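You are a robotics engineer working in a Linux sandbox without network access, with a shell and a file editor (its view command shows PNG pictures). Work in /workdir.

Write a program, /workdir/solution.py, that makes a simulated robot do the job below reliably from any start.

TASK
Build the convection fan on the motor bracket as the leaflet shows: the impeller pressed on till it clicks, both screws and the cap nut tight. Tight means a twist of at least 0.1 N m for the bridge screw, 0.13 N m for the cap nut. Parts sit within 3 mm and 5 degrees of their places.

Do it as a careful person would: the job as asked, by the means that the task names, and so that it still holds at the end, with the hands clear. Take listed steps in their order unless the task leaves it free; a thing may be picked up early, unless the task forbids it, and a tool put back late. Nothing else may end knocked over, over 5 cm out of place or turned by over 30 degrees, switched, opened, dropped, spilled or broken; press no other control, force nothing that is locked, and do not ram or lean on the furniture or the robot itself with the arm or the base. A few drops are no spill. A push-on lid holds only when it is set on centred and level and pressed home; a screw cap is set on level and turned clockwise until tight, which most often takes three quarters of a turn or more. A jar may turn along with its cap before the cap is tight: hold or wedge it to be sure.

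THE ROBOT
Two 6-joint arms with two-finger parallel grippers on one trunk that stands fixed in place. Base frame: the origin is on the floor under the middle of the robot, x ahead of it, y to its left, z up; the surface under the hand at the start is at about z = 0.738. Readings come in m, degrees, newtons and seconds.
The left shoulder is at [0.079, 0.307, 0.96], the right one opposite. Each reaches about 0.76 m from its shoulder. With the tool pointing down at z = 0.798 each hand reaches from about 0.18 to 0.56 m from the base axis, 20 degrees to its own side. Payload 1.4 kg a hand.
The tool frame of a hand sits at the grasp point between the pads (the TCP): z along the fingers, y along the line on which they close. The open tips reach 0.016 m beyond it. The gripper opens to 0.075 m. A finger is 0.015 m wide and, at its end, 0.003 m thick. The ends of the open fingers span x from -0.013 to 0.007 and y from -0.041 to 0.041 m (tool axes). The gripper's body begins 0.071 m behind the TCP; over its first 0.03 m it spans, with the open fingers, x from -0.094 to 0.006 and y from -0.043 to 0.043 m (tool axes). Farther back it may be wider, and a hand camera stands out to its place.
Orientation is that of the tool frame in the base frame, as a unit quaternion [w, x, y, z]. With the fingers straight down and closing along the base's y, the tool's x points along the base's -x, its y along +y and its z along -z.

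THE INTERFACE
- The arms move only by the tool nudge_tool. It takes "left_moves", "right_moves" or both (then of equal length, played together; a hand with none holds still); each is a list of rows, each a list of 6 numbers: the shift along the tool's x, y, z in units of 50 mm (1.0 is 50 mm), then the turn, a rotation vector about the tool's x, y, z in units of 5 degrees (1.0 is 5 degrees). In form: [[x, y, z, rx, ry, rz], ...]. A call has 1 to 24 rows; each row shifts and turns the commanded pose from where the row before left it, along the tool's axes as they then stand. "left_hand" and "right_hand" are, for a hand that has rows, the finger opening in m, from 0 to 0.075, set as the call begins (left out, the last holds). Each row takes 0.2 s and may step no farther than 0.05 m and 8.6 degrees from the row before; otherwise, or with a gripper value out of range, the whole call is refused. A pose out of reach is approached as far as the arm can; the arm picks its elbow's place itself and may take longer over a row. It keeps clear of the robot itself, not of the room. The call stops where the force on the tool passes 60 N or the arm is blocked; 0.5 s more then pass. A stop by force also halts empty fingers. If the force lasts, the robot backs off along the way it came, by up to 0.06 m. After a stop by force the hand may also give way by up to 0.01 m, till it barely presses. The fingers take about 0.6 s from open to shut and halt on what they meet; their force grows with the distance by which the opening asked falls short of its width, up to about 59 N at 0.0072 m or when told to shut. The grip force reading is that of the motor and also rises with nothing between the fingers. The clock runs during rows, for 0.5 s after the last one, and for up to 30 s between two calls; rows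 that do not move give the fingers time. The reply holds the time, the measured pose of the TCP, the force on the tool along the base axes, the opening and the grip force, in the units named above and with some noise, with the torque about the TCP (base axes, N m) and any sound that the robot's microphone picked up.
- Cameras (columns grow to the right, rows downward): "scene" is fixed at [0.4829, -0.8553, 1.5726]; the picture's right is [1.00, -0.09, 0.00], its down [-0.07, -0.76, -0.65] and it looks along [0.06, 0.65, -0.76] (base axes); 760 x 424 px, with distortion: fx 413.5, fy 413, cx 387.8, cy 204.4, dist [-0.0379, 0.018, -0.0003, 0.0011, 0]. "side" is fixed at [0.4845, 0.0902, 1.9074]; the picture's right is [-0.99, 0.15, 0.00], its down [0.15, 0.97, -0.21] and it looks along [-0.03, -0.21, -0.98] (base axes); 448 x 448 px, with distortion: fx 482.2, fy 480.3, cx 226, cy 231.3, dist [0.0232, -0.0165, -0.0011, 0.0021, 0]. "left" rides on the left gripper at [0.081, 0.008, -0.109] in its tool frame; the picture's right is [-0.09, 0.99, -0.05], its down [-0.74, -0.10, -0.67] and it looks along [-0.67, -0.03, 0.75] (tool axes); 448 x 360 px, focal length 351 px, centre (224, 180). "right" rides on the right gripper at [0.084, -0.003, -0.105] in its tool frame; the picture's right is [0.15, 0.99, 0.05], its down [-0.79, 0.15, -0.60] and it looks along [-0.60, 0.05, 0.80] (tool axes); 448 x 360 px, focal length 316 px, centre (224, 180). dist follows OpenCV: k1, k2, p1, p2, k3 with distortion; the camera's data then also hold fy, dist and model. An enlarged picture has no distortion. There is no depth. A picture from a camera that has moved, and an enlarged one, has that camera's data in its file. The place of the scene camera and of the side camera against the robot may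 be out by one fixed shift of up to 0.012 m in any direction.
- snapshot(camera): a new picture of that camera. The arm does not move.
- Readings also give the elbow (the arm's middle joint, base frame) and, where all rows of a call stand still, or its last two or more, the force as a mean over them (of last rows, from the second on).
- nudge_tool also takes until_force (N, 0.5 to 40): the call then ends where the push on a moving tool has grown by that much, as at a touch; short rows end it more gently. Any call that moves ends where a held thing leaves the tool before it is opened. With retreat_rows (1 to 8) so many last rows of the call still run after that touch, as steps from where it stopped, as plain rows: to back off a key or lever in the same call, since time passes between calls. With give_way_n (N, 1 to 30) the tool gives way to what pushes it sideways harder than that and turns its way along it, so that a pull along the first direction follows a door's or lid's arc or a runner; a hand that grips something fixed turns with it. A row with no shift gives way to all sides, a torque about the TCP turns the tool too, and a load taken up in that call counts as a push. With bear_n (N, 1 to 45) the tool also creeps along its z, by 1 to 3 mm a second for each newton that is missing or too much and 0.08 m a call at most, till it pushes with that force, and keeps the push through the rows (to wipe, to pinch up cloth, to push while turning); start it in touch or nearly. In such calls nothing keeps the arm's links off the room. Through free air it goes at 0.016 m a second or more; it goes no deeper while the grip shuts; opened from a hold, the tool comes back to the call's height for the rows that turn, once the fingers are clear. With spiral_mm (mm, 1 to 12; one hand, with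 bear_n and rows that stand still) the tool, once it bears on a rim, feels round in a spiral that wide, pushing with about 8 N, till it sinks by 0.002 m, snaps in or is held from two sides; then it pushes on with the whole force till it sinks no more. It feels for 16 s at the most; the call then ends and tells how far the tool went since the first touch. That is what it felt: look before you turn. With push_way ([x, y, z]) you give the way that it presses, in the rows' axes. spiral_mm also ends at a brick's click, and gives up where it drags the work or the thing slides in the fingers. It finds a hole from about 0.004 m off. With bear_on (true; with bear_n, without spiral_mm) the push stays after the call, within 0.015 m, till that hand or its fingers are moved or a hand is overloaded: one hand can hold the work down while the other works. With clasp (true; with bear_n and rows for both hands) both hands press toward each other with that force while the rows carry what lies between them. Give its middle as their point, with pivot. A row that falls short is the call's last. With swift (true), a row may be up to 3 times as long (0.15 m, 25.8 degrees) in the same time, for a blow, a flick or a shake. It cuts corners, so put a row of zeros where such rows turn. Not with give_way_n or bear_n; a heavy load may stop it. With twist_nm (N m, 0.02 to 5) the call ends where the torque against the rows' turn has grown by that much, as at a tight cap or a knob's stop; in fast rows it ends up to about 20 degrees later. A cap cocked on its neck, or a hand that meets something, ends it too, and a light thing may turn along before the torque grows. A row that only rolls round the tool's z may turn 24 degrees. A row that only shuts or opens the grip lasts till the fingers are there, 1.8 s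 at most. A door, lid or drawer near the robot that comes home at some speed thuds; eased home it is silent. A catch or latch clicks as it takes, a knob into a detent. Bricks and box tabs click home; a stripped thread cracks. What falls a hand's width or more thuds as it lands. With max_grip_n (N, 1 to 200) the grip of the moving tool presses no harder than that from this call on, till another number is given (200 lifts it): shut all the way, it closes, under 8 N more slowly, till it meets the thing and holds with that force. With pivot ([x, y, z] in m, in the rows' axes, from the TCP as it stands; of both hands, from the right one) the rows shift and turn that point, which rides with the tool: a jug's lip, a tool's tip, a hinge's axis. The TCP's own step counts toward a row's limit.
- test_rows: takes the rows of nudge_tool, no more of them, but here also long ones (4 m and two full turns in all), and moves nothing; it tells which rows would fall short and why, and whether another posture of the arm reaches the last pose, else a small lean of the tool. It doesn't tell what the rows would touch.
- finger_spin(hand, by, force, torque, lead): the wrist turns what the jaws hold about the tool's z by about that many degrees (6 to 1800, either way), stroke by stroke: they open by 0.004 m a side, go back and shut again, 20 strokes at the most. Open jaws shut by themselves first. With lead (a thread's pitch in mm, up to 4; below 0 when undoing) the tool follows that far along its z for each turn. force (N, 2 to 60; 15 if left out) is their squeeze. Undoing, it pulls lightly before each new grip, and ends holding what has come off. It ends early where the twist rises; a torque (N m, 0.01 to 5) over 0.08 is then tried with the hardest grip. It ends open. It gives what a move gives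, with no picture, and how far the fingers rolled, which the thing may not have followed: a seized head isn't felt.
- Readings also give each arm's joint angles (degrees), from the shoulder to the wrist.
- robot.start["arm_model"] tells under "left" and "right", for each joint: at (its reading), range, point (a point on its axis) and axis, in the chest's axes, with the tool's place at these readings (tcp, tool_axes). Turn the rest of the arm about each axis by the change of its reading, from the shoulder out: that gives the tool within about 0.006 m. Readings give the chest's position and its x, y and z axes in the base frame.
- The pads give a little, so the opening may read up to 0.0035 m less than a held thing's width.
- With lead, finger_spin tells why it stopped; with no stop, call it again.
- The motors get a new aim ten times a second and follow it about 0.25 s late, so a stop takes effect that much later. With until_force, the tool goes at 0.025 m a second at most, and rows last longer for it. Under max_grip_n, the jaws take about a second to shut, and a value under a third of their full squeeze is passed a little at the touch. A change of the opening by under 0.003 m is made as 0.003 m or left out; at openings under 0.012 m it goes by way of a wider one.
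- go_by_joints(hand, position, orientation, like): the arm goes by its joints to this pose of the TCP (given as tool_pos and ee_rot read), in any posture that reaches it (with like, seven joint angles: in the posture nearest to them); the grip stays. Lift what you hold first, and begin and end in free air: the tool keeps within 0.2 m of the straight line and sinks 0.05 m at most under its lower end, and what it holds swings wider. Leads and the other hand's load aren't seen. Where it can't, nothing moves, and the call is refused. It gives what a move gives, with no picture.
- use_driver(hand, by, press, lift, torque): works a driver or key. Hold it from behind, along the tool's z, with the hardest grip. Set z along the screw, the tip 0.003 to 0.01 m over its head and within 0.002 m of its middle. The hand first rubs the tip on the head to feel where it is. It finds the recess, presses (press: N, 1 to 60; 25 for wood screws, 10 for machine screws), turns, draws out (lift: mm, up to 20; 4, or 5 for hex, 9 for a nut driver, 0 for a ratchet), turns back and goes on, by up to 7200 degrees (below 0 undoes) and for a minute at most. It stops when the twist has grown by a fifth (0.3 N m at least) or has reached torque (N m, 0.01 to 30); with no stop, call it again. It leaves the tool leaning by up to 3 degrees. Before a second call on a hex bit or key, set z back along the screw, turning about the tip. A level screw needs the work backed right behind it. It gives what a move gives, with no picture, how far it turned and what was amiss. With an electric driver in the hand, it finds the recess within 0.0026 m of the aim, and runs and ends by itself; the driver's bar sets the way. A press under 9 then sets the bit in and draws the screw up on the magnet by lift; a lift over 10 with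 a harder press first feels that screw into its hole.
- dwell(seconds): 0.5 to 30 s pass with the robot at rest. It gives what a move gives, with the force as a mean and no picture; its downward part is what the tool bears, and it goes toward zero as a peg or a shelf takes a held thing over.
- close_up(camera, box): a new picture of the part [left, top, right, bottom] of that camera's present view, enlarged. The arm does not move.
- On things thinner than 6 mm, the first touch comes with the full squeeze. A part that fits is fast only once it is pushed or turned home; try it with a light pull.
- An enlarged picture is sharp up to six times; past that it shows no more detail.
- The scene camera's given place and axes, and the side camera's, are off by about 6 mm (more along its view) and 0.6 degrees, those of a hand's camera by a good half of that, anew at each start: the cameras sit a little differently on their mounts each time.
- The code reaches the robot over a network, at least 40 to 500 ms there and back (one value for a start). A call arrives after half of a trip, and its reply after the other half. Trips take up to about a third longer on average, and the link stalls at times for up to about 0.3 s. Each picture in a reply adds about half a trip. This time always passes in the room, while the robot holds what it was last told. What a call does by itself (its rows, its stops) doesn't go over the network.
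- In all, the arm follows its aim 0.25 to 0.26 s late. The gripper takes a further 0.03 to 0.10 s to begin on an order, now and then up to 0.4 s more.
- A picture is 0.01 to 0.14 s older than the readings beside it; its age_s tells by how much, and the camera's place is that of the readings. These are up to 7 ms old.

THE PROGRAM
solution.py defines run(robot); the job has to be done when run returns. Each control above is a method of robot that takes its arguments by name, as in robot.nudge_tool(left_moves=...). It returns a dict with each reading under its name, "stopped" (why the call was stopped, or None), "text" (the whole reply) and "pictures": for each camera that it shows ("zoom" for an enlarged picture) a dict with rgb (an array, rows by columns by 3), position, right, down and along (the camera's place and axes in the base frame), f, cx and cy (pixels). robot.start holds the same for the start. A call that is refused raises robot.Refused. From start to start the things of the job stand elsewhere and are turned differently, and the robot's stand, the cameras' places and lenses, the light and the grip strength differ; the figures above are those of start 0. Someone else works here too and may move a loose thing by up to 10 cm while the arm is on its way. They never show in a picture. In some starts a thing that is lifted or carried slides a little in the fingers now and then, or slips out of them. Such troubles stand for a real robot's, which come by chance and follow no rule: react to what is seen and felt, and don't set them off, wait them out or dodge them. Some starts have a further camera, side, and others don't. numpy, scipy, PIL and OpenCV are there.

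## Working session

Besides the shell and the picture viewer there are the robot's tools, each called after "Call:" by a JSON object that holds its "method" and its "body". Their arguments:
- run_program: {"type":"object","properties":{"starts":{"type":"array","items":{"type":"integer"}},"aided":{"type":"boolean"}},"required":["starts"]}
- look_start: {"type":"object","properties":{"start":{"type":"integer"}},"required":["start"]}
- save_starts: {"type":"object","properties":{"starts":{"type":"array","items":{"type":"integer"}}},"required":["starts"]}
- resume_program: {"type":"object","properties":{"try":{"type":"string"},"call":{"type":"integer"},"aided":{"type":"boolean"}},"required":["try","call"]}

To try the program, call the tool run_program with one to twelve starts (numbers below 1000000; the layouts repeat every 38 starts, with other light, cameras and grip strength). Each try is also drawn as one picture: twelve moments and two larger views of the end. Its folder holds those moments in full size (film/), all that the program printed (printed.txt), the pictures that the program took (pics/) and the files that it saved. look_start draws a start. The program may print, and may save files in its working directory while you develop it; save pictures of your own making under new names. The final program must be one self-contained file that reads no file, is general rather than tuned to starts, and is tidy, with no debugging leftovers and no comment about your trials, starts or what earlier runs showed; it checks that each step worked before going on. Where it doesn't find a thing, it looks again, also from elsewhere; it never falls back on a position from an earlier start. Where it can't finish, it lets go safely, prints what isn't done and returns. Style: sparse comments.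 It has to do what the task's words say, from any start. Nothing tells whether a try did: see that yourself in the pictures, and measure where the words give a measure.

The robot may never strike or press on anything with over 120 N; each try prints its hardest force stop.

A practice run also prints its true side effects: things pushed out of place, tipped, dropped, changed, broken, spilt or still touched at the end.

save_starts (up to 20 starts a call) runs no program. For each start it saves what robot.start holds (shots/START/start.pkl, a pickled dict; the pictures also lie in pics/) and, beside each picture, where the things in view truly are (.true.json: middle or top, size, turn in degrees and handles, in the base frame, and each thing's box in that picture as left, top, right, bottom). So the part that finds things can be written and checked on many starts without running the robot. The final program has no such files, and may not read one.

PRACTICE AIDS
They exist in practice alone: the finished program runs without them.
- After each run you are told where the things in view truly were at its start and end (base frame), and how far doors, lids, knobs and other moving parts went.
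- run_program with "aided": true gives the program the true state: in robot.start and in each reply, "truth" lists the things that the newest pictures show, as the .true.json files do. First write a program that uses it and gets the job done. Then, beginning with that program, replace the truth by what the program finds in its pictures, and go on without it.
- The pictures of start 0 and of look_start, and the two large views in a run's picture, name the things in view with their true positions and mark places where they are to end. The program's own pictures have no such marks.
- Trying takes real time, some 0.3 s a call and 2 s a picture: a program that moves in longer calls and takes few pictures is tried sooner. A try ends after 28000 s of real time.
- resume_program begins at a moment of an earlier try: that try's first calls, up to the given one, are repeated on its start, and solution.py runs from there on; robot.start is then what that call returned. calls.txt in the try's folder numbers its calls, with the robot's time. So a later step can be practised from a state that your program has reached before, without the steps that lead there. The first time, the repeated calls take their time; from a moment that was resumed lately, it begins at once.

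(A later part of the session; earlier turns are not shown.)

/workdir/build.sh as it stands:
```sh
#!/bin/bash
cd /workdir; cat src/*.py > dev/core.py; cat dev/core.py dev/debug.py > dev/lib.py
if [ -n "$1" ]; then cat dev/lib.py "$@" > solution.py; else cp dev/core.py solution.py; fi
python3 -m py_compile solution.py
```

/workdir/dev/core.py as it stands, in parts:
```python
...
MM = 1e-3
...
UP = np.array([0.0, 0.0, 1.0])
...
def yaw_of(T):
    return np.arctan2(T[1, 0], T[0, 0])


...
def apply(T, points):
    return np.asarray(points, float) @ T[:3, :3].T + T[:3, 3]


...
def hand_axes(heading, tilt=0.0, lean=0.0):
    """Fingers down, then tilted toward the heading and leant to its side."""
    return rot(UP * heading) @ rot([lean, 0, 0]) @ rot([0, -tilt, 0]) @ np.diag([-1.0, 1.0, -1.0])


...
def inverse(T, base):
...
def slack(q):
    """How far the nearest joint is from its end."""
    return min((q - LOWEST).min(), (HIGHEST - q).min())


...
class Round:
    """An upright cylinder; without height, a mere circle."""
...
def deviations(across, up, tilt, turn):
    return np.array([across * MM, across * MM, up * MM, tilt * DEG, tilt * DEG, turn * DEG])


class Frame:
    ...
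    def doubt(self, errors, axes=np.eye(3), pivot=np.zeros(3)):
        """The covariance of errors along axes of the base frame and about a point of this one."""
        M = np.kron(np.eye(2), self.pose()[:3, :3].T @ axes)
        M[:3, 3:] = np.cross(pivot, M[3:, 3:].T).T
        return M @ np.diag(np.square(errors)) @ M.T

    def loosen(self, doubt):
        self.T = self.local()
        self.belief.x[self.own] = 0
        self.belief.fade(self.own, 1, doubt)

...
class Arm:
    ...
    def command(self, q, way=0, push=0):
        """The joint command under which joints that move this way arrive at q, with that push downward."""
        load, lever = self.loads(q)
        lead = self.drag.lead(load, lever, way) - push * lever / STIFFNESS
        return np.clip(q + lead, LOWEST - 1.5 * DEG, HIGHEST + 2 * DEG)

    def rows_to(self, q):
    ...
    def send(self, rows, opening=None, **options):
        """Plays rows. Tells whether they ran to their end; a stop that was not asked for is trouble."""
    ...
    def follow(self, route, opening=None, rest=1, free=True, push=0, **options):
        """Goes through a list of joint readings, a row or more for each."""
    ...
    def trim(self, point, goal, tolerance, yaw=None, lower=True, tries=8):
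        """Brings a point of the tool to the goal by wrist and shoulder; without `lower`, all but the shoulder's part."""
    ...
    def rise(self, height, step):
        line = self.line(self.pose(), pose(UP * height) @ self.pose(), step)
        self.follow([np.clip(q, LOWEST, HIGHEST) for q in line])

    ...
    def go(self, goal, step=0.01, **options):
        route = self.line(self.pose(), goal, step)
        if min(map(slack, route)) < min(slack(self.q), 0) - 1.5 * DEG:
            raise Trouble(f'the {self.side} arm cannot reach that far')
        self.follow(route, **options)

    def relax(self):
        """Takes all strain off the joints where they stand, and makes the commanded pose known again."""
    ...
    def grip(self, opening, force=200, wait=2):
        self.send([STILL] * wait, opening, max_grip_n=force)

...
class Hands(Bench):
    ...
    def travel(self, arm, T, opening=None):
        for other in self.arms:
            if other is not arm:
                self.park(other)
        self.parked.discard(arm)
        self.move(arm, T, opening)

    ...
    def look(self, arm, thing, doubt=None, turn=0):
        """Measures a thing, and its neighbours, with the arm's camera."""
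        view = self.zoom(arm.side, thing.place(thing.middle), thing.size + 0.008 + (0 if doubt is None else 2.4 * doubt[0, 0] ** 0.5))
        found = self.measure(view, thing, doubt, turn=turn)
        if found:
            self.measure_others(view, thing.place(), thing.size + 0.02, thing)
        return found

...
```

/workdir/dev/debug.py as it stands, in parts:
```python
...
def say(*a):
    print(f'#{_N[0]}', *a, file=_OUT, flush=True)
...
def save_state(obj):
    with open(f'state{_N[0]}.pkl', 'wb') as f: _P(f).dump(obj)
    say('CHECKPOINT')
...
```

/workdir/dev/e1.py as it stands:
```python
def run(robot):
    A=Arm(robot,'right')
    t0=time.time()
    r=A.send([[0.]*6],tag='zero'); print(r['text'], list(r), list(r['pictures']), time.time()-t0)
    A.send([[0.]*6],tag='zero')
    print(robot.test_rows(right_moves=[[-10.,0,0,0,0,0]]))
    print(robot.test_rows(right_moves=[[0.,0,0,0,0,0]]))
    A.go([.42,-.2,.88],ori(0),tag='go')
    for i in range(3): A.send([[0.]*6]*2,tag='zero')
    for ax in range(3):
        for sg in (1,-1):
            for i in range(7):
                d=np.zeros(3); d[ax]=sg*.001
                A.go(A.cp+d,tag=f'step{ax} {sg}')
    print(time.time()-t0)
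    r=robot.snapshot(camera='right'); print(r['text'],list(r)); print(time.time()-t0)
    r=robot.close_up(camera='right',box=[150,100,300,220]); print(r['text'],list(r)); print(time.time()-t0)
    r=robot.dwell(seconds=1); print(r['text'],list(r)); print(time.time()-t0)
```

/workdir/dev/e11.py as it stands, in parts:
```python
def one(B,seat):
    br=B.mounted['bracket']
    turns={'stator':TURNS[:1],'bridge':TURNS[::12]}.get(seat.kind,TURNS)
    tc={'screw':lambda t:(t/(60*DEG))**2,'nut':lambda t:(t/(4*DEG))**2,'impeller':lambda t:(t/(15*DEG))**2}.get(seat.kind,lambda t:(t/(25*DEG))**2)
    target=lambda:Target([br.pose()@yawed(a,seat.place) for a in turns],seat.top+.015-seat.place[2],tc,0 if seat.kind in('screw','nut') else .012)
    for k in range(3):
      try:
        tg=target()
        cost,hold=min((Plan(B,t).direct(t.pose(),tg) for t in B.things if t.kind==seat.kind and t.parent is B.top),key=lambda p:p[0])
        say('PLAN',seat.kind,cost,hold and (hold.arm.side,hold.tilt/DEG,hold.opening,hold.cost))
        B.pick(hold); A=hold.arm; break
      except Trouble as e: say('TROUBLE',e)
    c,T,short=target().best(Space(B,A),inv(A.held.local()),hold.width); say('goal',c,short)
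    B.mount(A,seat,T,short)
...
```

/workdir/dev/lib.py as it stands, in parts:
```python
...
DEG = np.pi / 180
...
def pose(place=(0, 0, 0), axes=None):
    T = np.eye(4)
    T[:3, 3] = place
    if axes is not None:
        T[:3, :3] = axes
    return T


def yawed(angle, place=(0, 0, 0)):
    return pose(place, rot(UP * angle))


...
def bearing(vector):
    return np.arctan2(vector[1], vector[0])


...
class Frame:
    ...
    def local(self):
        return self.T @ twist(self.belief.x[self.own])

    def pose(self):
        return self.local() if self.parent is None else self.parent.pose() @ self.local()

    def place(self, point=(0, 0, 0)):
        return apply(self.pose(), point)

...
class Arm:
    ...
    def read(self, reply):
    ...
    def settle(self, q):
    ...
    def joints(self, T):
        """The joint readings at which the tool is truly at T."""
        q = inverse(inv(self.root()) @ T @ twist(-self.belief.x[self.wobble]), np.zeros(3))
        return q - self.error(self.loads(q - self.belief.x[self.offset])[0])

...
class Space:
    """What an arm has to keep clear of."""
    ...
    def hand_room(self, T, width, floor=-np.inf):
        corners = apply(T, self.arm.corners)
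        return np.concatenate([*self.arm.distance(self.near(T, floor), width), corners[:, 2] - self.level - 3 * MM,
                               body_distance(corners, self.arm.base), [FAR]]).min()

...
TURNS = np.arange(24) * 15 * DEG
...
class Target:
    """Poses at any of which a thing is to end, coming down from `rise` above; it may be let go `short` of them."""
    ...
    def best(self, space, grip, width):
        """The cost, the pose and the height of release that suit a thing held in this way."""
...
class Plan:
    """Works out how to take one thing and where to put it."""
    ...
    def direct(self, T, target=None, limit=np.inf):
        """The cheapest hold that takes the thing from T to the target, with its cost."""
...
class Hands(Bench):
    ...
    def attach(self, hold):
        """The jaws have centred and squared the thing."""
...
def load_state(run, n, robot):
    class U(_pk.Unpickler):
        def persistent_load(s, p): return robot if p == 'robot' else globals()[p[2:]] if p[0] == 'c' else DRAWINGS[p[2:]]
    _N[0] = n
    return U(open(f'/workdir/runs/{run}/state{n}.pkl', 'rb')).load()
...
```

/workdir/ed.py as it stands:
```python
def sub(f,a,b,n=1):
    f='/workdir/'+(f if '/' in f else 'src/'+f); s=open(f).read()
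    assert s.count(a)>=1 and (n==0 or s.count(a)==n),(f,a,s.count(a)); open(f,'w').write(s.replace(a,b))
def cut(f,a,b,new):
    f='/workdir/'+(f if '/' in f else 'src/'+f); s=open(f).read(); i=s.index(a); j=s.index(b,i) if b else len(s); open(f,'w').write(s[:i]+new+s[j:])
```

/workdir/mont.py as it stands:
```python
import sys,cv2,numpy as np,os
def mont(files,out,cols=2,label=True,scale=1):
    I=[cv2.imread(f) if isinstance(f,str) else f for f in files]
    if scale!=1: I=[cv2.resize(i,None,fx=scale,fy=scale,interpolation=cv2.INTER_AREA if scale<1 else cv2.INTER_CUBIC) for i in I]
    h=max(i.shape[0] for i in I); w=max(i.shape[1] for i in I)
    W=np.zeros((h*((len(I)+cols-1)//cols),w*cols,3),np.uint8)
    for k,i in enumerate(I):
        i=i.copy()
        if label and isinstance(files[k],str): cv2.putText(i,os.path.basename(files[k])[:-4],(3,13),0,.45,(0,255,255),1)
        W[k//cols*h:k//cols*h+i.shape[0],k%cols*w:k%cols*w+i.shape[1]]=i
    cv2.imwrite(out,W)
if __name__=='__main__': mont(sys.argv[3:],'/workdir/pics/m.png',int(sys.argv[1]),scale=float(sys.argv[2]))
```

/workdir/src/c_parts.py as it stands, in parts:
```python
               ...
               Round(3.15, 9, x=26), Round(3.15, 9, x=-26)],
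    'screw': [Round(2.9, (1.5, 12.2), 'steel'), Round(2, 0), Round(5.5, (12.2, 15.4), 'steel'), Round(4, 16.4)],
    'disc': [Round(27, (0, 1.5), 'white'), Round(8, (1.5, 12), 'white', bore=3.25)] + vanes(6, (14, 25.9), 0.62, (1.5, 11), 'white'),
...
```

View /workdir/pics/m.png

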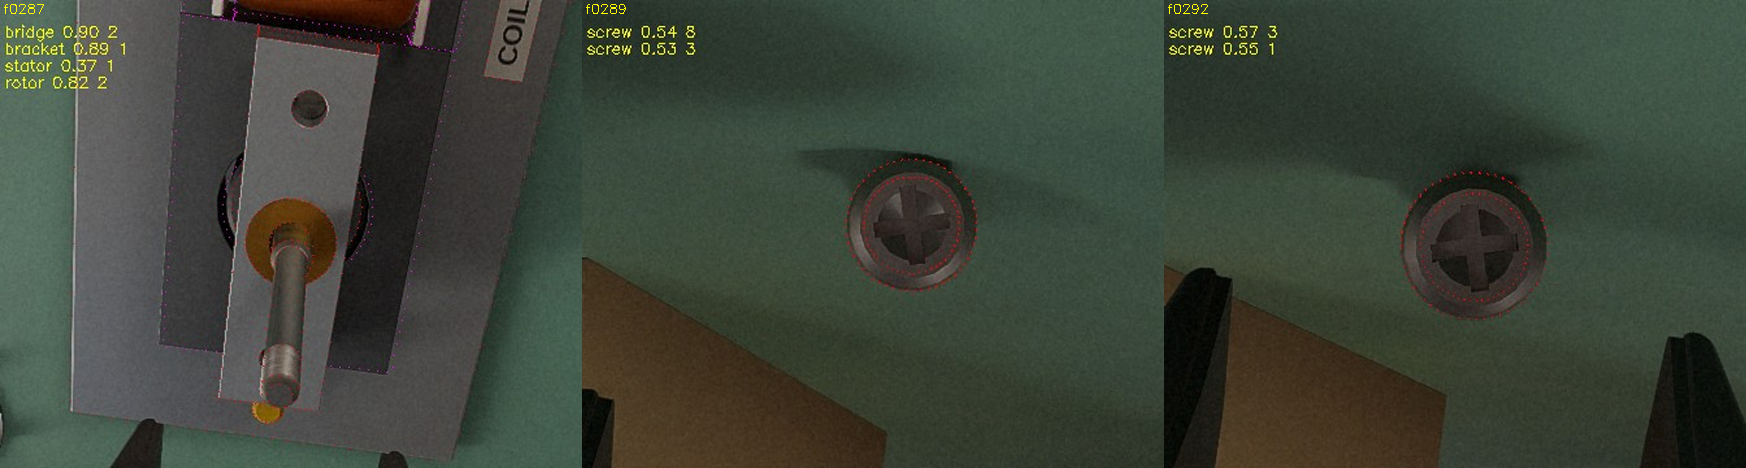

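```bash
cd /workdir && cat > dev/off.py <<'E'
exec(open('/workdir/dev/lib.py').read())
import sys; _OUT=sys.stdout; SAVE_FITS=False
E
python3 - <<'E'
exec(open('dev/off.py').read())
B=load_state('023_start15',287,None); br=B.mounted['bracket']; seat=B.seats[8]
target=lambda:Target([br.pose()@yawed(a,seat.place) for a in TURNS],seat.top+.015-seat.place[2],lambda t:(t/(60*DEG))**2,0)
for t in B.things:
  if t.kind=='screw':
    cost,h=Plan(B,t).direct(t.pose(),target()); A=h.arm
    c,T,s=target().best(h.space,h.grip,h.width)
    print(t.place(),bearing(t.pose()[:3,2])/DEG,cost,A.side,h.tilt/DEG,A.joints(h.tool)/DEG,c,A.joints(T@h.grip)/DEG,h.space.hand_room(T@h.grip,h.width))
    print(inv(h.grip)[:3]*[1,1,1,1000])
    q0=A.q.copy();A.settle(A.joints(h.tool)); B.attach(h); print(t.local()[:3]*[1,1,1,1000]); print(target().best(Space(B,A),inv(t.local()),h.width)[0]); A.held=None
E
```

```text
[ 0.46 -0.14  0.74] -99.14529302257367 1.594113557884481 right 39.0 [ 12.71  37.69  22.65   9.47 -33.67 -64.44] 0.6491447775930846 [ 15.95  56.93 -16.89  73.37 -24.56  40.49] -0.00034925544221299856
[[ 0.8   0.    0.6  -6.06]
 [ 0.   -1.   -0.   -0.  ]
 [ 0.6   0.   -0.8  24.3 ]]
[[ 0.8   0.    0.6  -5.91]
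 [ 0.   -1.   -0.    0.  ]
 [ 0.6   0.   -0.8  25.06]]
0.6568228743759748
[0.51 0.15 0.74] -133.15890257003443 0.9063095709340205 right 50.0 [ 46.05  59.53  -9.9  -14.25   0.86  -1.53] 0.28857677008793214 [ 21.42  53.97 -17.86  71.31 -13.83  34.45] 0.00037084632558250473
[[ 0.9   0.    0.44 -3.3 ]
 [ 0.   -1.    0.   -0.  ]
 [ 0.44  0.   -0.9  25.21]]
[[ 0.9  -0.    0.44 -3.86]
 [-0.   -1.   -0.   -0.  ]
 [ 0.44 -0.   -0.9  25.29]]
0.289065424926647
```

```bash
cd /workdir && sed -i "s/0 if seat.kind in('screw','nut') else .012/{'screw':.003,'nut':0}.get(seat.kind,.012)/" dev/e11.py && sed -n '1,/^def main/p' dev/e11.py | head -n -1 > dev/one.py && cat > dev/e12.py <<'E'
def main(robot):
    B=load_state('023_start15',287,robot)
    one(B,B.seats[8]); save_state(B)
    A=B.arms[1]; br=B.mounted['bracket']
    B.travel(A,pose(br.place()+UP*.18,hand_axes(bearing(br.place()-A.base))),.02)
    for by in (60,150,400,-100):
        say('before',A.q/DEG,A.reply['t'],A.reply['right_tool_pos'])
        try: A.read(robot.finger_spin(hand='right',by=by,force=15,lead=1,torque=.12))
        except robot.Refused as e: say('refused',e)
        say('after',by,A.q/DEG,A.reply['t'],A.reply['right_tool_pos'],A.width)
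E
./build.sh dev/one.py dev/e12.py
```

```text
(no output)
```

Call:
{"method": "resume_program", "body": {"try": "023_start15", "call": 287, "aided": true}}

```text
start 15: the program ran to its end; ended at 512 s after 30 calls; force stops 0; side effects: none; picture: runs/024_start15/film.png
truly, at the start (base frame, m): motor bracket middle [0.346, -0.109, 0.766], turned 178.0 degrees; long spacer middle [0.263, -0.356, 0.745], turned -176.0 degrees; short spacer middle [0.51, -0.101, 0.743], turned -133.0 degrees; long spacer middle [0.516, 0.11, 0.745], turned 119.0 degrees; short spacer middle [0.317, 0.14, 0.743], turned -38.0 degrees; motor rotor middle [0.552, -0.17, 0.797], turned 16.0 degrees; motor stator middle [0.407, 0.014, 0.752], turned -174.0 degrees; thrust bush middle [0.293, 0.034, 0.743], turned 10.0 degrees; bearing bridge middle [0.364, 0.075, 0.742], turned -173.0 degrees; cooling disc middle [0.432, -0.215, 0.743], turned -45.0 degrees; shaft collar middle [0.518, -0.22, 0.743], turned -88.0 degrees; fiber washer middle [0.337, -0.251, 0.752], turned 82.0 degrees; bridge screw middle [0.456, -0.143, 0.741], turned -6.0 degrees; bridge screw middle [0.508, 0.141, 0.741], turned 141.0 degrees; fan impeller middle [0.475, -0.4, 0.746], turned -159.0 degrees; cap nut middle [0.388, -0.313, 0.746], turned -105.0 degrees
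truly, at the end (base frame, m): motor bracket middle [0.346, -0.109, 0.766], turned 177.0 degrees; long spacer middle [0.373, -0.111, 0.752], turned -123.0 degrees; short spacer middle [0.321, -0.108, 0.786], turned 154.0 degrees; long spacer middle [0.321, -0.108, 0.752], turned 175.0 degrees; short spacer middle [0.373, -0.111, 0.786], turned -86.0 degrees; motor rotor middle [0.346, -0.109, 0.804], turned 43.0 degrees; motor stator middle [0.331, -0.109, 0.775], turned 177.0 degrees; thrust bush middle [0.347, -0.109, 0.786], turned -48.0 degrees; bearing bridge middle [0.347, -0.109, 0.797], turned 179.0 degrees; cooling disc middle [0.432, -0.215, 0.743], turned -45.0 degrees; shaft collar middle [0.518, -0.22, 0.743], turned -88.0 degrees; fiber washer middle [0.337, -0.251, 0.752], turned 82.0 degrees; bridge screw middle [0.456, -0.143, 0.741], turned -6.0 degrees; bridge screw middle [0.372, -0.11, 0.802], turned 83.0 degrees; fan impeller middle [0.475, -0.4, 0.746], turned -159.0 degrees; cap nut middle [0.388, -0.313, 0.746], turned -105.0 degrees
```

```bash
cd /workdir && cat > lg.sh <<'E'
#!/bin/bash
# lg.sh START [RUN] ; F=1 keeps fits
R=$(ls -d /workdir/runs/$2*_start$1 | tail -1); P="  fit|  trim|^ +[~^]+$"; [ -n "$F" ] && P=" none$|  trim|^ +[~^]+$"
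grep -v -E "$P" $R/log.txt | sed 's/np.float64//g; s/\(\.[0-9][0-9]\)[0-9]*/\1/g; s/  */ /g' | cut -c1-${W:-170}
E
F=1 W=330 ./lg.sh 15; cd runs/024_start15; python3 ../../mont.py 4 1 $(ls f*.jpg | tail -4)
```

```text
#287 PLAN screw 0.90 ('right', (50.0), (0.02), (0.61))
#289 fit right screw score 0.53 n 108 share 1.00 strain 8.5 d [-2.22 2.55 -1.28] [0.04 0.16 0.22]
#289 fit right screw score 0.57 n 125 share 1.00 strain 2.1 d [-1.81 2.84 -1.43] [-0.09 0.1 -0.21]
#292 fit right screw score 0.58 n 134 share 1.00 strain 2.4 d [-0.79 1.38 -0.03] [0.05 0.01 0.15]
#292 fit right screw score 0.59 n 133 share 1.00 strain 1.1 d [-0.5 1.76 -0.11] [0.03 0. 0.32]
#296 pick miss [1.56 0.95 1.97]
#297 width 9.5 56.3
#298 goal 0.59 0.00
#301 fit right screw score 0.58 n 105 share 0.83 strain 5.0 d [ 1.99 -0.66 -0.68] [-0.38 -1.07 0. ]
#301 fit right screw score 0.58 n 100 share 0.85 strain 0.9 d [ 2.64 -0.88 0.41] [-1.37 -4.34 0. ]
#301 fit right bracket score 0.87 n 37 share 0.08 strain 3.9 d [-1.29 -0.22 0.36] [ 0.19 0.13 -0.01]
#301 fit right stator score 0.25 n 42 share 0.07 strain 8.2 d [-0.25 -0.36 0.96] [ 0.04 -0.1 0.38]
#301 fit right bridge score 0.96 n 62 share 0.23 strain 8.6 d [ 0.59 0.11 -1.73] [-0.07 0.09 -0.11]
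#304 fit right screw score 0.54 n 112 share 0.83 strain 0.8 d [ 0.07 -0. -0.32] [ 0.04 -0.04 -0. ]
#304 fit right screw score 0.57 n 98 share 0.88 strain 1.9 d [ 1.89 -0.66 0.78] [-2.43 -7.7 0.01]
#304 fit right bracket score 0.89 n 27 share 0.05 strain 0.3 d [0.18 0.06 0.06] [ 0.05 -0.03 -0.02]
#304 fit right stator score 0.30 n 29 share 0.04 strain 1.3 d [ 0.01 0.13 -0.04] [ 0.03 0.01 -0.13]
#304 fit right bridge score 0.93 n 37 share 0.12 strain 1.6 d [ 0.09 0.05 -0.08] [-0.03 0.02 -0.03]
#307 peck screw 0 [-1.72 -0.32 -4.01] [-1.3, -0.7, 0.5]
#311 fit right bracket score 0.80 n 132 share 0.48 strain 11.4 d [0.41 0.17 1.65] [ 0.09 0.01 -0.1 ]
#311 fit right stator score 0.40 n 247 share 0.64 strain 2.2 d [-0.01 0.02 0.03] [-0.12 0. -0.05]
#311 fit right rotor score 0.86 n 43 share 0.38 strain 1.9 d [-0.07 0.01 0.06] [ 0.01 -0.1 0. ]
#311 fit right bridge score 0.46 n 104 share 0.74 strain 34.0 d [ 0.51 0.06 -1.1 ] [-0.02 -0.54 -0.03]
#311 fit right screw score 0.85 n 42 share 1.00 strain 0.7 d [-0.11 0.14 -1.3 ] [-0.05 -0.18 -0. ]
#312 fit right screw score 0.58 n 135 share 1.00 strain 5.0 d [ 0.13 -0.06 -1.32] [ 0.11 -0.03 0. ]
#312 fit right bracket score 0.82 n 14 share 0.02 strain 0.9 d [0.01 0.03 0.01] [ 0.01 -0. 0.03]
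#312 fit right bridge score 0.12 n 32 share 0.10 strain 0.0 d [ 0.01 0. -0.01] [-0. -0.01 0. ]
#312 seated True [-26.02 -0.08 54.88] [0.2 0.08]
#312 CHECKPOINT
#313 before [36.02 24.43 -2.18 63.85 1.88 0.63] 502.8 [0.34, -0.09, 0.92]
#314 REPLY finger_spin the jaws are shut, and hold nothing ['fingers rolled: 0.0', 'strokes: 0', 'stopped: the jaws are shut, and hold nothing']
#314 after 60 [36.01 24.17 -1.81 63.58 1.86 0.41] 505.5 [0.34, -0.09, 0.92] 0.0
#314 before [36.01 24.17 -1.81 63.58 1.86 0.41] 505.5 [0.34, -0.09, 0.92]
#315 REPLY finger_spin the jaws are shut, and hold nothing ['fingers rolled: 0.0', 'strokes: 0', 'stopped: the jaws are shut, and hold nothing']
#315 after 150 [36.01 24.17 -1.81 63.58 1.86 0.41] 507.5 [0.34, -0.09, 0.92] 0.0
#315 before [36.01 24.17 -1.81 63.58 1.86 0.41] 507.5 [0.34, -0.09, 0.92]
#316 REPLY finger_spin the jaws are shut, and hold nothing ['fingers rolled: 0.0', 'strokes: 0', 'stopped: the jaws are shut, and hold nothing']
#316 after 400 [36.01 24.17 -1.81 63.58 1.86 0.41] 509.6 [0.34, -0.09, 0.92] 0.0
#316 before [36.01 24.17 -1.81 63.58 1.86 0.41] 509.6 [0.34, -0.09, 0.92]
#317 REPLY finger_spin the jaws are shut, and hold nothing ['fingers rolled: 0.0', 'strokes: 0', 'stopped: the jaws are shut, and hold nothing']
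#317 after -100 [36.01 24.17 -1.81 63.58 1.86 0.41] 511.7 [0.34, -0.09, 0.92] 0.0
#317 real 43.93 cpu 2.66
```

View /workdir/pics/m.png

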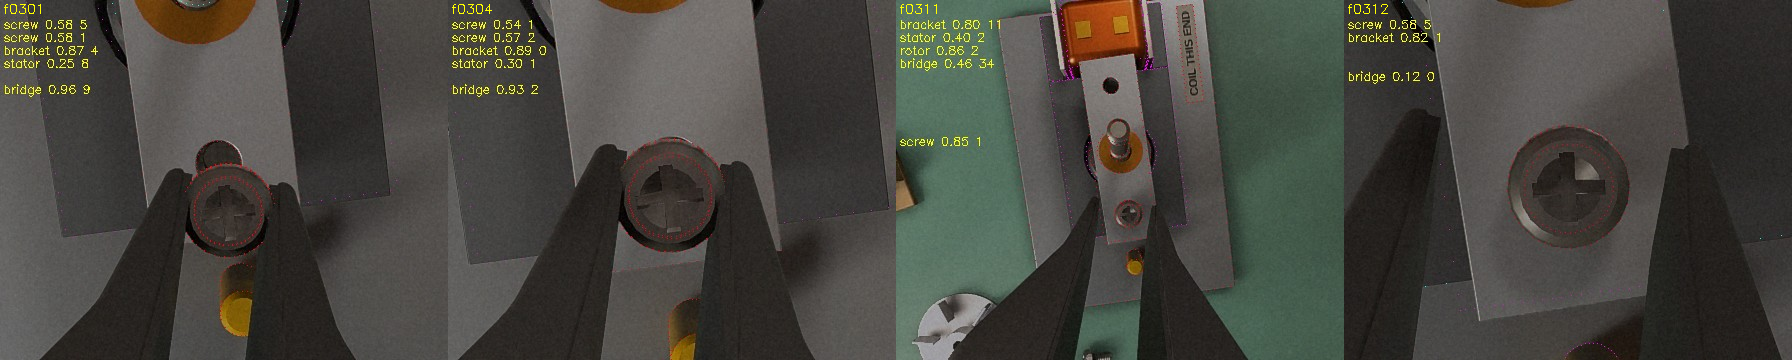

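```bash
cd /workdir && python3 - <<'E'
from ed import *
sub('c_parts.py',"Round(4, 16.4)","Round(4.45, 16.4)")
E
cat > dev/e13.py <<'E'
TIP=np.array([0,0,16.3*MM])
def tr(name):
    return [(t['centre'],t['yaw'],t['tilt']) for t in TRUTH['now'] if t['name'] in name]
def main(robot):
    B=load_state('024_start15',312,robot); seat=B.seats[8]; S=seat.part
    A=B.arms[1]; br=B.mounted['bracket']
    def at(h,z): return pose(br.place([seat.place[0],0,z*MM]),hand_axes(h))@pose(-TIP)
    sp=Space(B,A,(S,))
    for h in TURNS: say(int(h/DEG),slack(A.joints(at(h,66)))/DEG,sp.hand_room(at(h,66),.019,br.place()[2]+.066)/MM)
    h=yaw_of(br.pose())+np.pi+60*DEG
    B.travel(A,at(h,85),.021); B.look(A,S,S.doubt(deviations(.3,1,1,0)));A.relax()
    A.go(at(h,67),.004); A.trim(TIP,apply(at(h,67),TIP),.5*MM); say(tr(['bridge screw','motor bracket']))
    for by in (60,150,400,1800,1800):
        say('before',A.q/DEG,A.reply['t'],apply(inv(br.pose())@A.pose(),TIP)/MM)
        try: A.read(robot.finger_spin(hand='right',by=by,force=15,lead=1,torque=.13))
        except robot.Refused as e: say('refused',e)
        say('after',by,A.q/DEG,A.reply['t'],apply(inv(br.pose())@A.pose(),TIP)/MM,A.width,A.reply['right_contact_force'],A.reply['right_wrist_torque'])
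        B.look(A,S,S.doubt(deviations(.3,1,1,0))); say(S.local()[:3,3]/MM,tr(['bridge screw','motor bracket']))
E
./build.sh dev/e13.py; head -3 runs/024_start15/calls.txt;  tail -8 runs/024_start15/calls.txt
```

```text
1 0.8 s go_by_joints
2 1.6 s go_by_joints
3 4.7 s nudge_tool
310 498.8 s nudge_tool
311 498.9 s close_up
312 499.2 s close_up
313 502.8 s nudge_tool
314 505.5 s finger_spin
315 507.5 s finger_spin
316 509.6 s finger_spin
317 511.7 s finger_spin
```

Call:
{"method": "resume_program", "body": {"try": "024_start15", "call": 312, "aided": true}}

```text
start 15: the program ran to its end; ended at 568 s after 22 calls; force stops 0; side effects: cf rotor is still touched; cf bridge is still touched; cf screw1 is still touched; picture: runs/025_start15/film.png
truly, at the start (base frame, m): motor bracket middle [0.346, -0.109, 0.766], turned 178.0 degrees; long spacer middle [0.263, -0.356, 0.745], turned -176.0 degrees; short spacer middle [0.51, -0.101, 0.743], turned -133.0 degrees; long spacer middle [0.516, 0.11, 0.745], turned 119.0 degrees; short spacer middle [0.317, 0.14, 0.743], turned -38.0 degrees; motor rotor middle [0.552, -0.17, 0.797], turned 16.0 degrees; motor stator middle [0.407, 0.014, 0.752], turned -174.0 degrees; thrust bush middle [0.293, 0.034, 0.743], turned 10.0 degrees; bearing bridge middle [0.364, 0.075, 0.742], turned -173.0 degrees; cooling disc middle [0.432, -0.215, 0.743], turned -45.0 degrees; shaft collar middle [0.518, -0.22, 0.743], turned -88.0 degrees; fiber washer middle [0.337, -0.251, 0.752], turned 82.0 degrees; bridge screw middle [0.456, -0.143, 0.741], turned -6.0 degrees; bridge screw middle [0.508, 0.141, 0.741], turned 141.0 degrees; fan impeller middle [0.475, -0.4, 0.746], turned -159.0 degrees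; cap nut middle [0.388, -0.313, 0.746], turned -105.0 degrees
truly, at the end (base frame, m): motor bracket middle [0.347, -0.109, 0.766], turned 178.0 degrees; short spacer middle [0.321, -0.109, 0.786], turned 155.0 degrees; short spacer middle [0.373, -0.111, 0.786], turned -85.0 degrees; motor rotor middle [0.349, -0.111, 0.804], turned 39.0 degrees; motor stator middle [0.331, -0.109, 0.775], turned 178.0 degrees; thrust bush middle [0.349, -0.11, 0.786], turned -52.0 degrees; bearing bridge middle [0.348, -0.11, 0.797], turned 178.0 degrees; cooling disc middle [0.432, -0.215, 0.743], turned -45.0 degrees; shaft collar middle [0.518, -0.22, 0.743], turned -88.0 degrees; fiber washer middle [0.337, -0.251, 0.752], turned 82.0 degrees; bridge screw middle [0.456, -0.143, 0.741], turned -6.0 degrees; bridge screw middle [0.373, -0.11, 0.801], turned -72.0 degrees; fan impeller middle [0.475, -0.4, 0.746], turned -159.0 degrees; cap nut middle [0.388, -0.313, 0.746], turned -105.0 degrees; washer rest middle [0.335, -0.248, 0.744], turned -81.0 degrees; rotor block middle [0.542, 0.02, 0.762], turned 95.0 degrees
truly, parts that move: return box right lid wing turns from 90 (shut) to 0 (open) degrees: 0 at the start, 0 to 0 on the way, 0 at the end; return box lid flap turns from 90 (shut) to 0 (open) degrees: 0 at the start, 0 to 0 on the way, 0 at the end; return box lid turns from 90 (shut) to 0 (open) degrees: 0 at the start, 0 to 0 on the way, 0 at the end; electric cross screwdriver shaft turns from 0 (shut) to 360 (open) degrees: 0 at the start, 0 to 0 on the way, 0 at the end; way bar (green end pushed in: it drives in; red: o slides from -5 (shut) to 5 (open) mm: 5 at the start, 5 to 5 on the way, 5 at the end
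```

```bash
cd /workdir && W=330 ./lg.sh 15; cd runs/025_start15; python3 ../../mont.py 3 1 $(ls f*.jpg | tail -6)
```

```text
#312 0 39.80 16.24
#312 14 39.14 14.81
#312 29 38.83 11.97
#312 45 38.87 7.77
#312 59 39.27 2.98
#312 75 39.99 -2.70
#312 90 40.97 -4.22
#312 105 42.11 -5.49
#312 119 34.17 -6.42
#312 135 19.28 -7.08
#312 150 3.89 -5.46
#312 165 -12.01 0.97
#312 180 -28.42 5.45
#312 195 -45.24 -1.41
#312 210 -62.30 -7.55
#312 225 -50.56 -7.34
#312 239 -33.59 -6.30
#312 255 -16.95 -4.87
#312 270 -0.77 -4.13
#312 285 14.88 -1.05
#312 300 30.02 5.12
#312 315 43.10 9.48
#312 330 41.86 13.14
#312 345 40.73 15.49
#324 [([0.34, -0.10, 0.76], 177.0, 0), ([0.45, -0.14, 0.74], -6.0, 76), ([0.37, -0.11, 0.80], 83.0, 0)]
#324 before [ 36.56 35.22 5.1 46.41 1.81 -22.44] 515.7 [-25.7 0.54 66.85]
#325 REPLY finger_spin None ['fingers rolled: 60.0', 'strokes: 1']
#325 after 60 [30.38 35.09 5.4 46.9 2.37 30.74] 522.4 [-24.95 -1.92 66.75] 0.01 [1.1, 0.6, -0.7] [-0.01, 0.0, 0.04]
#326 [-25.93 -0. 55.45] [([0.34, -0.10, 0.76], 178.0, 0), ([0.45, -0.14, 0.74], -6.0, 76), ([0.37, -0.11, 0.80], 24.0, 0)]
#326 before [30.39 35.15 5.29 46.94 2.35 30.73] 522.4 [-24.91 -1.17 67.94]
#327 REPLY finger_spin the grip shut on nothing ['fingers rolled: 60.0', 'strokes: 2', 'stopped: the grip shut on nothing']
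#327 after 150 [ 38.59 33.89 7.59 47.91 0.69 -43.21] 560.5 [-16.96 4.03 66.82] 0.03 [0.3, 0.9, 3.0] [0.03, 0.08, -0.06]
#328 [-25.96 0.06 55.37] [([0.34, -0.10, 0.76], 178.0, 0), ([0.45, -0.14, 0.74], -6.0, 76), ([0.37, -0.11, 0.80], -70.0, 0)]
#328 before [ 38.62 34.02 7.43 48.09 0.78 -43.22] 560.5 [-13.97 3.7 67.92]
#329 REPLY finger_spin the jaws are shut, and hold nothing ['fingers rolled: 0.0', 'strokes: 0', 'stopped: the jaws are shut, and hold nothing']
#329 after 400 [ 38.59 33.9 7.63 47.91 0.69 -43.21] 562.9 [-13.55 3.93 67.87] 0.03 [-1.2, -0.1, 1.3] [0.01, 0.02, 0.0]
#330 [-25.96 0.1 55.37] [([0.34, -0.10, 0.76], 178.0, 0), ([0.45, -0.14, 0.74], -6.0, 76), ([0.37, -0.11, 0.80], -71.0, 0)]
#330 before [ 38.64 34.05 7.44 48.11 0.82 -43.18] 562.9 [-13.88 3.97 68.08]
#331 REPLY finger_spin the jaws are shut, and hold nothing ['fingers rolled: 0.0', 'strokes: 0', 'stopped: the jaws are shut, and hold nothing']
#331 after 1800 [ 38.54 33.9 7.65 47.91 0.67 -43.19] 565.2 [-13.9 4.14 68.06] 0.03 [-2.3, -0.1, 0.5] [0.01, 0.01, -0.03]
#332 [-25.95 0.11 55.37] [([0.34, -0.10, 0.76], 178.0, 0), ([0.45, -0.14, 0.74], -6.0, 76), ([0.37, -0.11, 0.80], -72.0, 0)]
#332 before [ 38.57 34.03 7.49 48.09 0.78 -43.18] 565.2 [-13.87 4.07 68.14]
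#333 REPLY finger_spin the jaws are shut, and hold nothing ['fingers rolled: 0.0', 'strokes: 0', 'stopped: the jaws are shut, and hold nothing']
#333 after 1800 [ 38.54 33.9 7.65 47.91 0.67 -43.19] 567.6 [-13.89 3.89 68.17] 0.03 [-1.6, 1.0, -1.2] [-0.01, -0.06, 0.02]
#334 [-25.95 0.13 55.37] [([0.34, -0.10, 0.76], 178.0, 0), ([0.45, -0.14, 0.74], -6.0, 76), ([0.37, -0.11, 0.80], -72.0, 0)]
#334 real 134.69 cpu 1.81
```

View /workdir/pics/m.png

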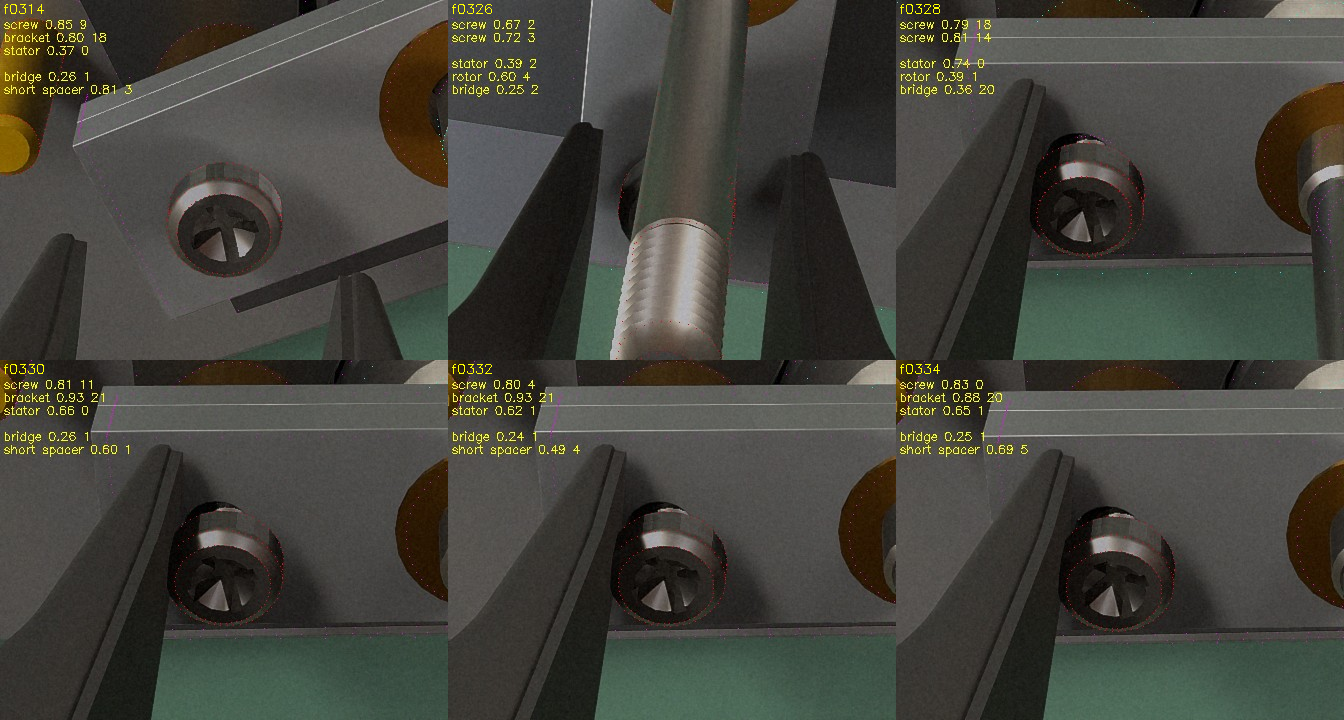

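```bash
cd /workdir && cat > dev/e13.py <<'E'
TIP=np.array([0,0,16.3*MM])
def tr(name):
    return [(np.round(np.array(t['centre'])*1000).astype(int).tolist(),t['yaw']) for t in TRUTH['now'] if t['name'] in name and t['centre'][2]>.76]
def main(robot):
    B=load_state('024_start15',312,robot); seat=B.seats[8]; S=seat.part
    A=B.arms[1]; br=B.mounted['bracket']; bd=B.mounted['bridge']
    def at(h,z): return pose(br.place([seat.place[0],0,z*MM]),hand_axes(h))@pose(-TIP)
    h=yaw_of(br.pose())+np.pi; H=h+np.linspace(56,-56,15)*DEG
    bd.loosen(bd.doubt(deviations(.7,1,.2,1.5)))
    B.travel(A,at(H[0],85),.019); B.look(A,bd);B.look(A,S,S.doubt(deviations(.3,1,1,0)));A.relax(); say(bd.local()[:3,3]/MM,S.local()[:3,3]/MM)
    A.go(at(H[0],65),.004); A.trim(TIP,apply(at(H[0],65),TIP),.5*MM)
    def rep(s): say(s,apply(inv(br.pose())@A.pose(),TIP)/MM,'lag',(inverse(A.aim,A.base)-A.q)[[0,5]]/DEG,A.width/MM,A.reply['right_grasp_force'],A.reply['right_contact_force'],A.reply['right_wrist_torque'][2],tr(['bridge screw','motor bracket']),A.reply['t'])
    n=0
    for k in range(16):
        A.follow([A.q]+[A.joints(at(a,65)) for a in H],0,free=False,max_grip_n=[12,25,40,200][n]); rep('turned')
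        if abs(A.reply['right_wrist_torque'][2])>.1: n+=1
        A.send(A.rows_to(A.command(A.q)))
        A.grip(.018,wait=1)
        A.follow([A.joints(at(a,65+min(1.5,j*.5))) for j,a in list(enumerate(H))[::-1]],free=False); rep('back')
        if k%4==3: A.relax()
        if n>3: break
    B.look(A,S,S.doubt(deviations(.3,3,1,0))); say(S.local()[:3,3]/MM)
E
./build.sh dev/e13.py
```

```text
(no output)
```

Call:
{"method": "resume_program", "body": {"try": "024_start15", "call": 312, "aided": true}}

```text
start 15: the program ran to its end; ended at 677 s after 77 calls; force stops 0; side effects: the hand isn't clear of cf high1; picture: runs/026_start15/film.png
truly, at the start (base frame, m): motor bracket middle [0.346, -0.109, 0.766], turned 178.0 degrees; long spacer middle [0.263, -0.356, 0.745], turned -176.0 degrees; short spacer middle [0.51, -0.101, 0.743], turned -133.0 degrees; long spacer middle [0.516, 0.11, 0.745], turned 119.0 degrees; short spacer middle [0.317, 0.14, 0.743], turned -38.0 degrees; motor rotor middle [0.552, -0.17, 0.797], turned 16.0 degrees; motor stator middle [0.407, 0.014, 0.752], turned -174.0 degrees; thrust bush middle [0.293, 0.034, 0.743], turned 10.0 degrees; bearing bridge middle [0.364, 0.075, 0.742], turned -173.0 degrees; cooling disc middle [0.432, -0.215, 0.743], turned -45.0 degrees; shaft collar middle [0.518, -0.22, 0.743], turned -88.0 degrees; fiber washer middle [0.337, -0.251, 0.752], turned 82.0 degrees; bridge screw middle [0.456, -0.143, 0.741], turned -6.0 degrees; bridge screw middle [0.508, 0.141, 0.741], turned 141.0 degrees; fan impeller middle [0.475, -0.4, 0.746], turned -159.0 degrees; cap nut middle [0.388, -0.313, 0.746], turned -105.0 degrees
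truly, at the end (base frame, m): motor bracket middle [0.346, -0.109, 0.766], turned 177.0 degrees; short spacer middle [0.32, -0.108, 0.786], turned 154.0 degrees; short spacer middle [0.373, -0.11, 0.786], turned -84.0 degrees; motor rotor middle [0.346, -0.109, 0.804], turned 43.0 degrees; motor stator middle [0.331, -0.109, 0.775], turned 177.0 degrees; thrust bush middle [0.346, -0.109, 0.786], turned -48.0 degrees; bearing bridge middle [0.347, -0.108, 0.797], turned 178.0 degrees; cooling disc middle [0.432, -0.215, 0.743], turned -45.0 degrees; shaft collar middle [0.518, -0.22, 0.743], turned -88.0 degrees; fiber washer middle [0.337, -0.251, 0.752], turned 82.0 degrees; bridge screw middle [0.456, -0.143, 0.741], turned -6.0 degrees; bridge screw middle [0.372, -0.11, 0.797], turned 129.0 degrees; fan impeller middle [0.475, -0.4, 0.746], turned -159.0 degrees; cap nut middle [0.388, -0.313, 0.746], turned -105.0 degrees; washer rest middle [0.335, -0.248, 0.744], turned -81.0 degrees; rotor block middle [0.542, 0.02, 0.762], turned 95.0 degrees
truly, parts that move: return box right lid wing turns from 90 (shut) to 0 (open) degrees: 0 at the start, 0 to 0 on the way, 0 at the end; return box lid flap turns from 90 (shut) to 0 (open) degrees: 0 at the start, 0 to 0 on the way, 0 at the end; return box lid turns from 90 (shut) to 0 (open) degrees: 0 at the start, 0 to 0 on the way, 0 at the end; return box right back ear turns from 90 (shut) to 0 (open) degrees: 0 at the start, 0 to 0 on the way, 0 at the end
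```

```bash
cd /workdir && W=230 ./lg.sh 15; cd runs/026_start15; python3 ../../mont.py 3 1 $(ls f*.jpg | tail -6)
```

```text
#316 [-0.27 0.18 56.05] [-26.11 -0.29 55.26]
#321 turned [-26.86 0.48 65.3 ] lag [-0.25 1.73] 9.7 28.6 [0.8, -1.2, 1.0] 0.07 [([346, -109, 766], 177.0), ([372, -110, 802], -28.0)] 514.6
#324 back [-28.11 -1.02 66.41] lag [ 0.4 -1.2] 17.7 0.0 [1.8, 0.2, -0.7] 0.01 [([346, -109, 766], 177.0), ([372, -110, 802], -29.0)] 520.5
#325 turned [-27. 0.7 65.35] lag [-0.21 1.19] 10.0 12.7 [1.6, 0.6, 0.4] 0.05 [([346, -109, 766], 177.0), ([372, -110, 801], -137.0)] 524.9
#328 back [-26.32 -0.22 66.06] lag [ 0.39 -1.03] 18.0 0.2 [1.9, 1.5, 0.1] 0.0 [([346, -109, 766], 177.0), ([372, -110, 801], -137.0)] 530.6
#329 turned [-26.48 0.24 65.33] lag [-0.33 1.54] 10.0 11.5 [1.5, 0.3, 0.3] 0.08 [([346, -109, 766], 177.0), ([372, -110, 801], 113.0)] 535.0
#332 back [-26.97 -2.06 68.17] lag [ 0.28 -1.24] 18.0 0.2 [0.4, 1.6, -0.6] -0.01 [([346, -109, 766], 177.0), ([372, -110, 801], 112.0)] 540.7
#333 turned [-26.94 0.87 66.93] lag [-0.33 1.32] 10.0 10.8 [1.9, -0.4, 0.6] 0.05 [([346, -109, 766], 177.0), ([372, -110, 801], 3.0)] 545.0
#336 back [-25.51 -1.56 66.43] lag [ 0.25 -1.26] 18.0 0.1 [2.6, 2.3, -0.4] -0.04 [([346, -109, 766], 177.0), ([372, -110, 801], 3.0)] 550.7
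#338 turned [-26.35 0.48 65.36] lag [-0.4 1.47] 10.0 11.5 [2.0, 0.5, 1.2] 0.05 [([346, -109, 766], 177.0), ([372, -110, 800], -105.0)] 555.9
#341 back [-26.61 -2.34 66.85] lag [ 0.28 -1.2 ] 18.0 0.0 [2.8, 0.9, -0.3] -0.05 [([346, -109, 766], 177.0), ([372, -110, 800], -105.0)] 561.8
#342 turned [-27.03 1.5 65.78] lag [-0.45 1.33] 10.0 9.5 [1.4, 0.7, 0.4] 0.04 [([346, -109, 766], 177.0), ([372, -110, 800], 145.0)] 566.2
#345 back [-27.2 -2.28 66.81] lag [ 0.43 -1.12] 18.0 0.0 [1.7, 0.9, -0.7] -0.01 [([346, -109, 766], 177.0), ([372, -110, 800], 144.0)] 572.1
#346 turned [-27.18 1.1 65.79] lag [-0.47 1.34] 10.0 20.4 [1.0, 0.3, 1.7] 0.04 [([346, -109, 766], 177.0), ([372, -110, 800], 35.0)] 576.4
#349 back [-26.38 -2.17 66.28] lag [ 0.34 -1.29] 18.0 0.1 [2.2, 1.0, -0.6] -0.04 [([346, -109, 766], 177.0), ([372, -110, 800], 35.0)] 582.1
#350 turned [-27.17 1.02 65.41] lag [-0.49 1.43] 10.0 12.5 [2.2, 0.1, 0.8] 0.03 [([346, -109, 766], 177.0), ([372, -110, 799], -75.0)] 586.5
#353 back [-26.8 -2.15 65.87] lag [ 0.42 -1.2 ] 18.0 0.0 [0.9, 2.6, -0.1] -0.01 [([346, -109, 766], 177.0), ([372, -110, 799], -75.0)] 592.4
#355 turned [-26.88 0.94 65.51] lag [-0.3 1.62] 10.3 8.5 [1.5, 0.6, 0.6] 0.05 [([346, -109, 766], 177.0), ([372, -110, 799], 175.0)] 597.6
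#358 back [-27.2 -1.43 66.25] lag [ 0.55 -0.96] 18.2 0.1 [1.7, 1.1, -0.9] -0.04 [([346, -109, 766], 177.0), ([372, -110, 799], 175.0)] 603.3
#359 turned [-27.15 1.2 65.55] lag [-0.45 1.35] 10.0 9.6 [1.0, 0.1, 0.1] 0.05 [([346, -109, 766], 177.0), ([372, -110, 799], 64.0)] 607.6
#362 back [-26.62 -1.38 66.15] lag [ 0.5 -1.12] 18.0 0.1 [2.0, 1.0, -0.2] 0.01 [([346, -109, 766], 177.0), ([372, -110, 799], 64.0)] 613.4
#363 turned [-26.78 0.85 65.31] lag [-0.33 1.45] 10.0 10.3 [1.2, 0.3, -0.3] 0.07 [([346, -109, 766], 177.0), ([372, -110, 798], -45.0)] 617.7
#366 back [-26.98 -2.23 66.08] lag [ 0.4 -1.09] 18.0 0.0 [1.6, 0.4, 0.2] -0.06 [([346, -109, 766], 177.0), ([372, -110, 798], -45.0)] 623.6
#367 turned [-27.29 1.37 65.38] lag [-0.42 1.23] 10.0 10.2 [1.4, 0.6, 0.1] 0.02 [([346, -109, 766], 177.0), ([372, -110, 798], -156.0)] 628.0
#370 back [-26.9 -2.11 65.96] lag [ 0.38 -1.09] 18.0 0.1 [2.1, 1.7, -0.3] -0.06 [([346, -109, 766], 177.0), ([372, -110, 798], -157.0)] 633.9
#372 turned [-27.01 1.14 65.46] lag [-0.41 1.29] 10.0 11.2 [2.5, 0.8, -0.1] 0.03 [([346, -109, 766], 177.0), ([372, -110, 798], 94.0)] 639.1
#375 back [-26.4 -1.61 66.16] lag [ 0.41 -1.03] 18.0 0.1 [1.7, 0.8, -0.1] 0.01 [([346, -109, 766], 177.0), ([372, -110, 798], 94.0)] 645.0
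#376 turned [-26.73 0.72 65.53] lag [-0.5 1.01] 10.3 8.7 [1.8, 1.0, -0.1] 0.02 [([346, -109, 766], 177.0), ([372, -110, 798], -15.0)] 649.4
#379 back [-25.83 -0.96 66.41] lag [ 0.39 -1.04] 18.2 0.1 [2.3, 2.6, -0.7] -0.02 [([346, -109, 766], 177.0), ([372, -110, 798], -16.0)] 655.4
#380 turned [-26.14 0.32 65.35] lag [-0.45 1.44] 10.0 9.0 [1.8, 1.2, 0.7] 0.05 [([346, -109, 766], 177.0), ([372, -110, 797], -125.0)] 659.7
#383 back [-26.62 -2.2 66.12] lag [ 0.33 -1.16] 18.0 0.0 [2.8, 1.2, 0.9] -0.04 [([346, -109, 766], 177.0), ([372, -110, 797], -126.0)] 665.6
#384 turned [-27.12 1.36 65.09] lag [-0.31 1.62] 10.0 11.2 [1.5, 0.2, 0.1] 0.07 [([346, -109, 766], 177.0), ([372, -110, 797], 129.0)] 670.0
#387 back [-26.32 -2.91 66.03] lag [ 0.19 -1.11] 18.0 0.0 [2.1, 1.2, -0.3] 0.0 [([346, -109, 766], 177.0), ([372, -110, 797], 129.0)] 675.9
#389 [-26.37 -0.37 49.67]
#389 real 408.13 cpu 1.80
```

View /workdir/pics/m.png

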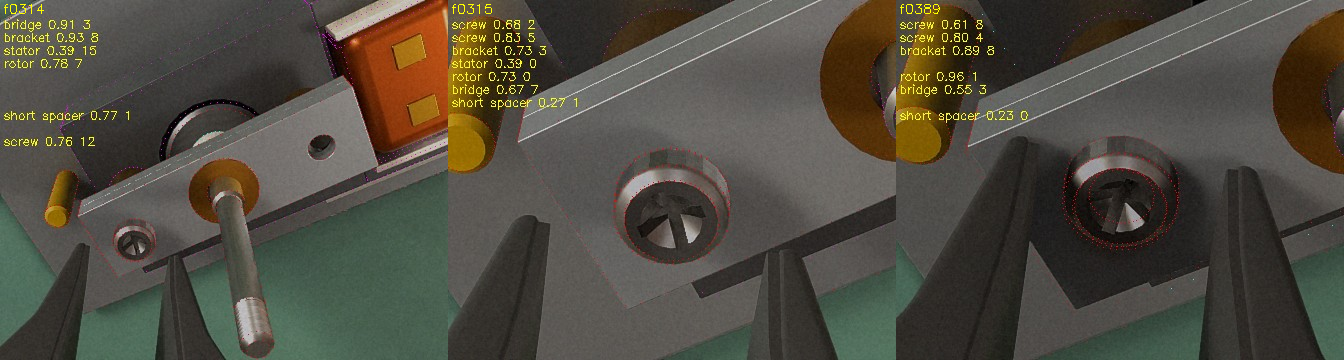

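```bash
cd /workdir && python3 - <<'E'
from ed import *
cut('dev/e13.py',"    B.travel(A,at(H[0],85)","    def rep","    A.read(robot.start); A.relax(); B.look(A,bd); A.go(at(H[0],65),.004)\n")
sub('dev/e13.py',"range(16)","range(7)")
sub('dev/e13.py',"    B.look(A,S,S.doubt(deviations(.3,3,1,0))); say(S.local()[:3,3]/MM)","    A.rise(.02,.005); B.look(A,bd); B.look(A,S,S.doubt(deviations(.3,3,1,0))); say(S.local()[:3,3]/MM,bd.local()[:3,3]/MM); A.rise(.06,.01); save_state(B)")
E
./build.sh dev/e13.py
```

```text
(no output)
```

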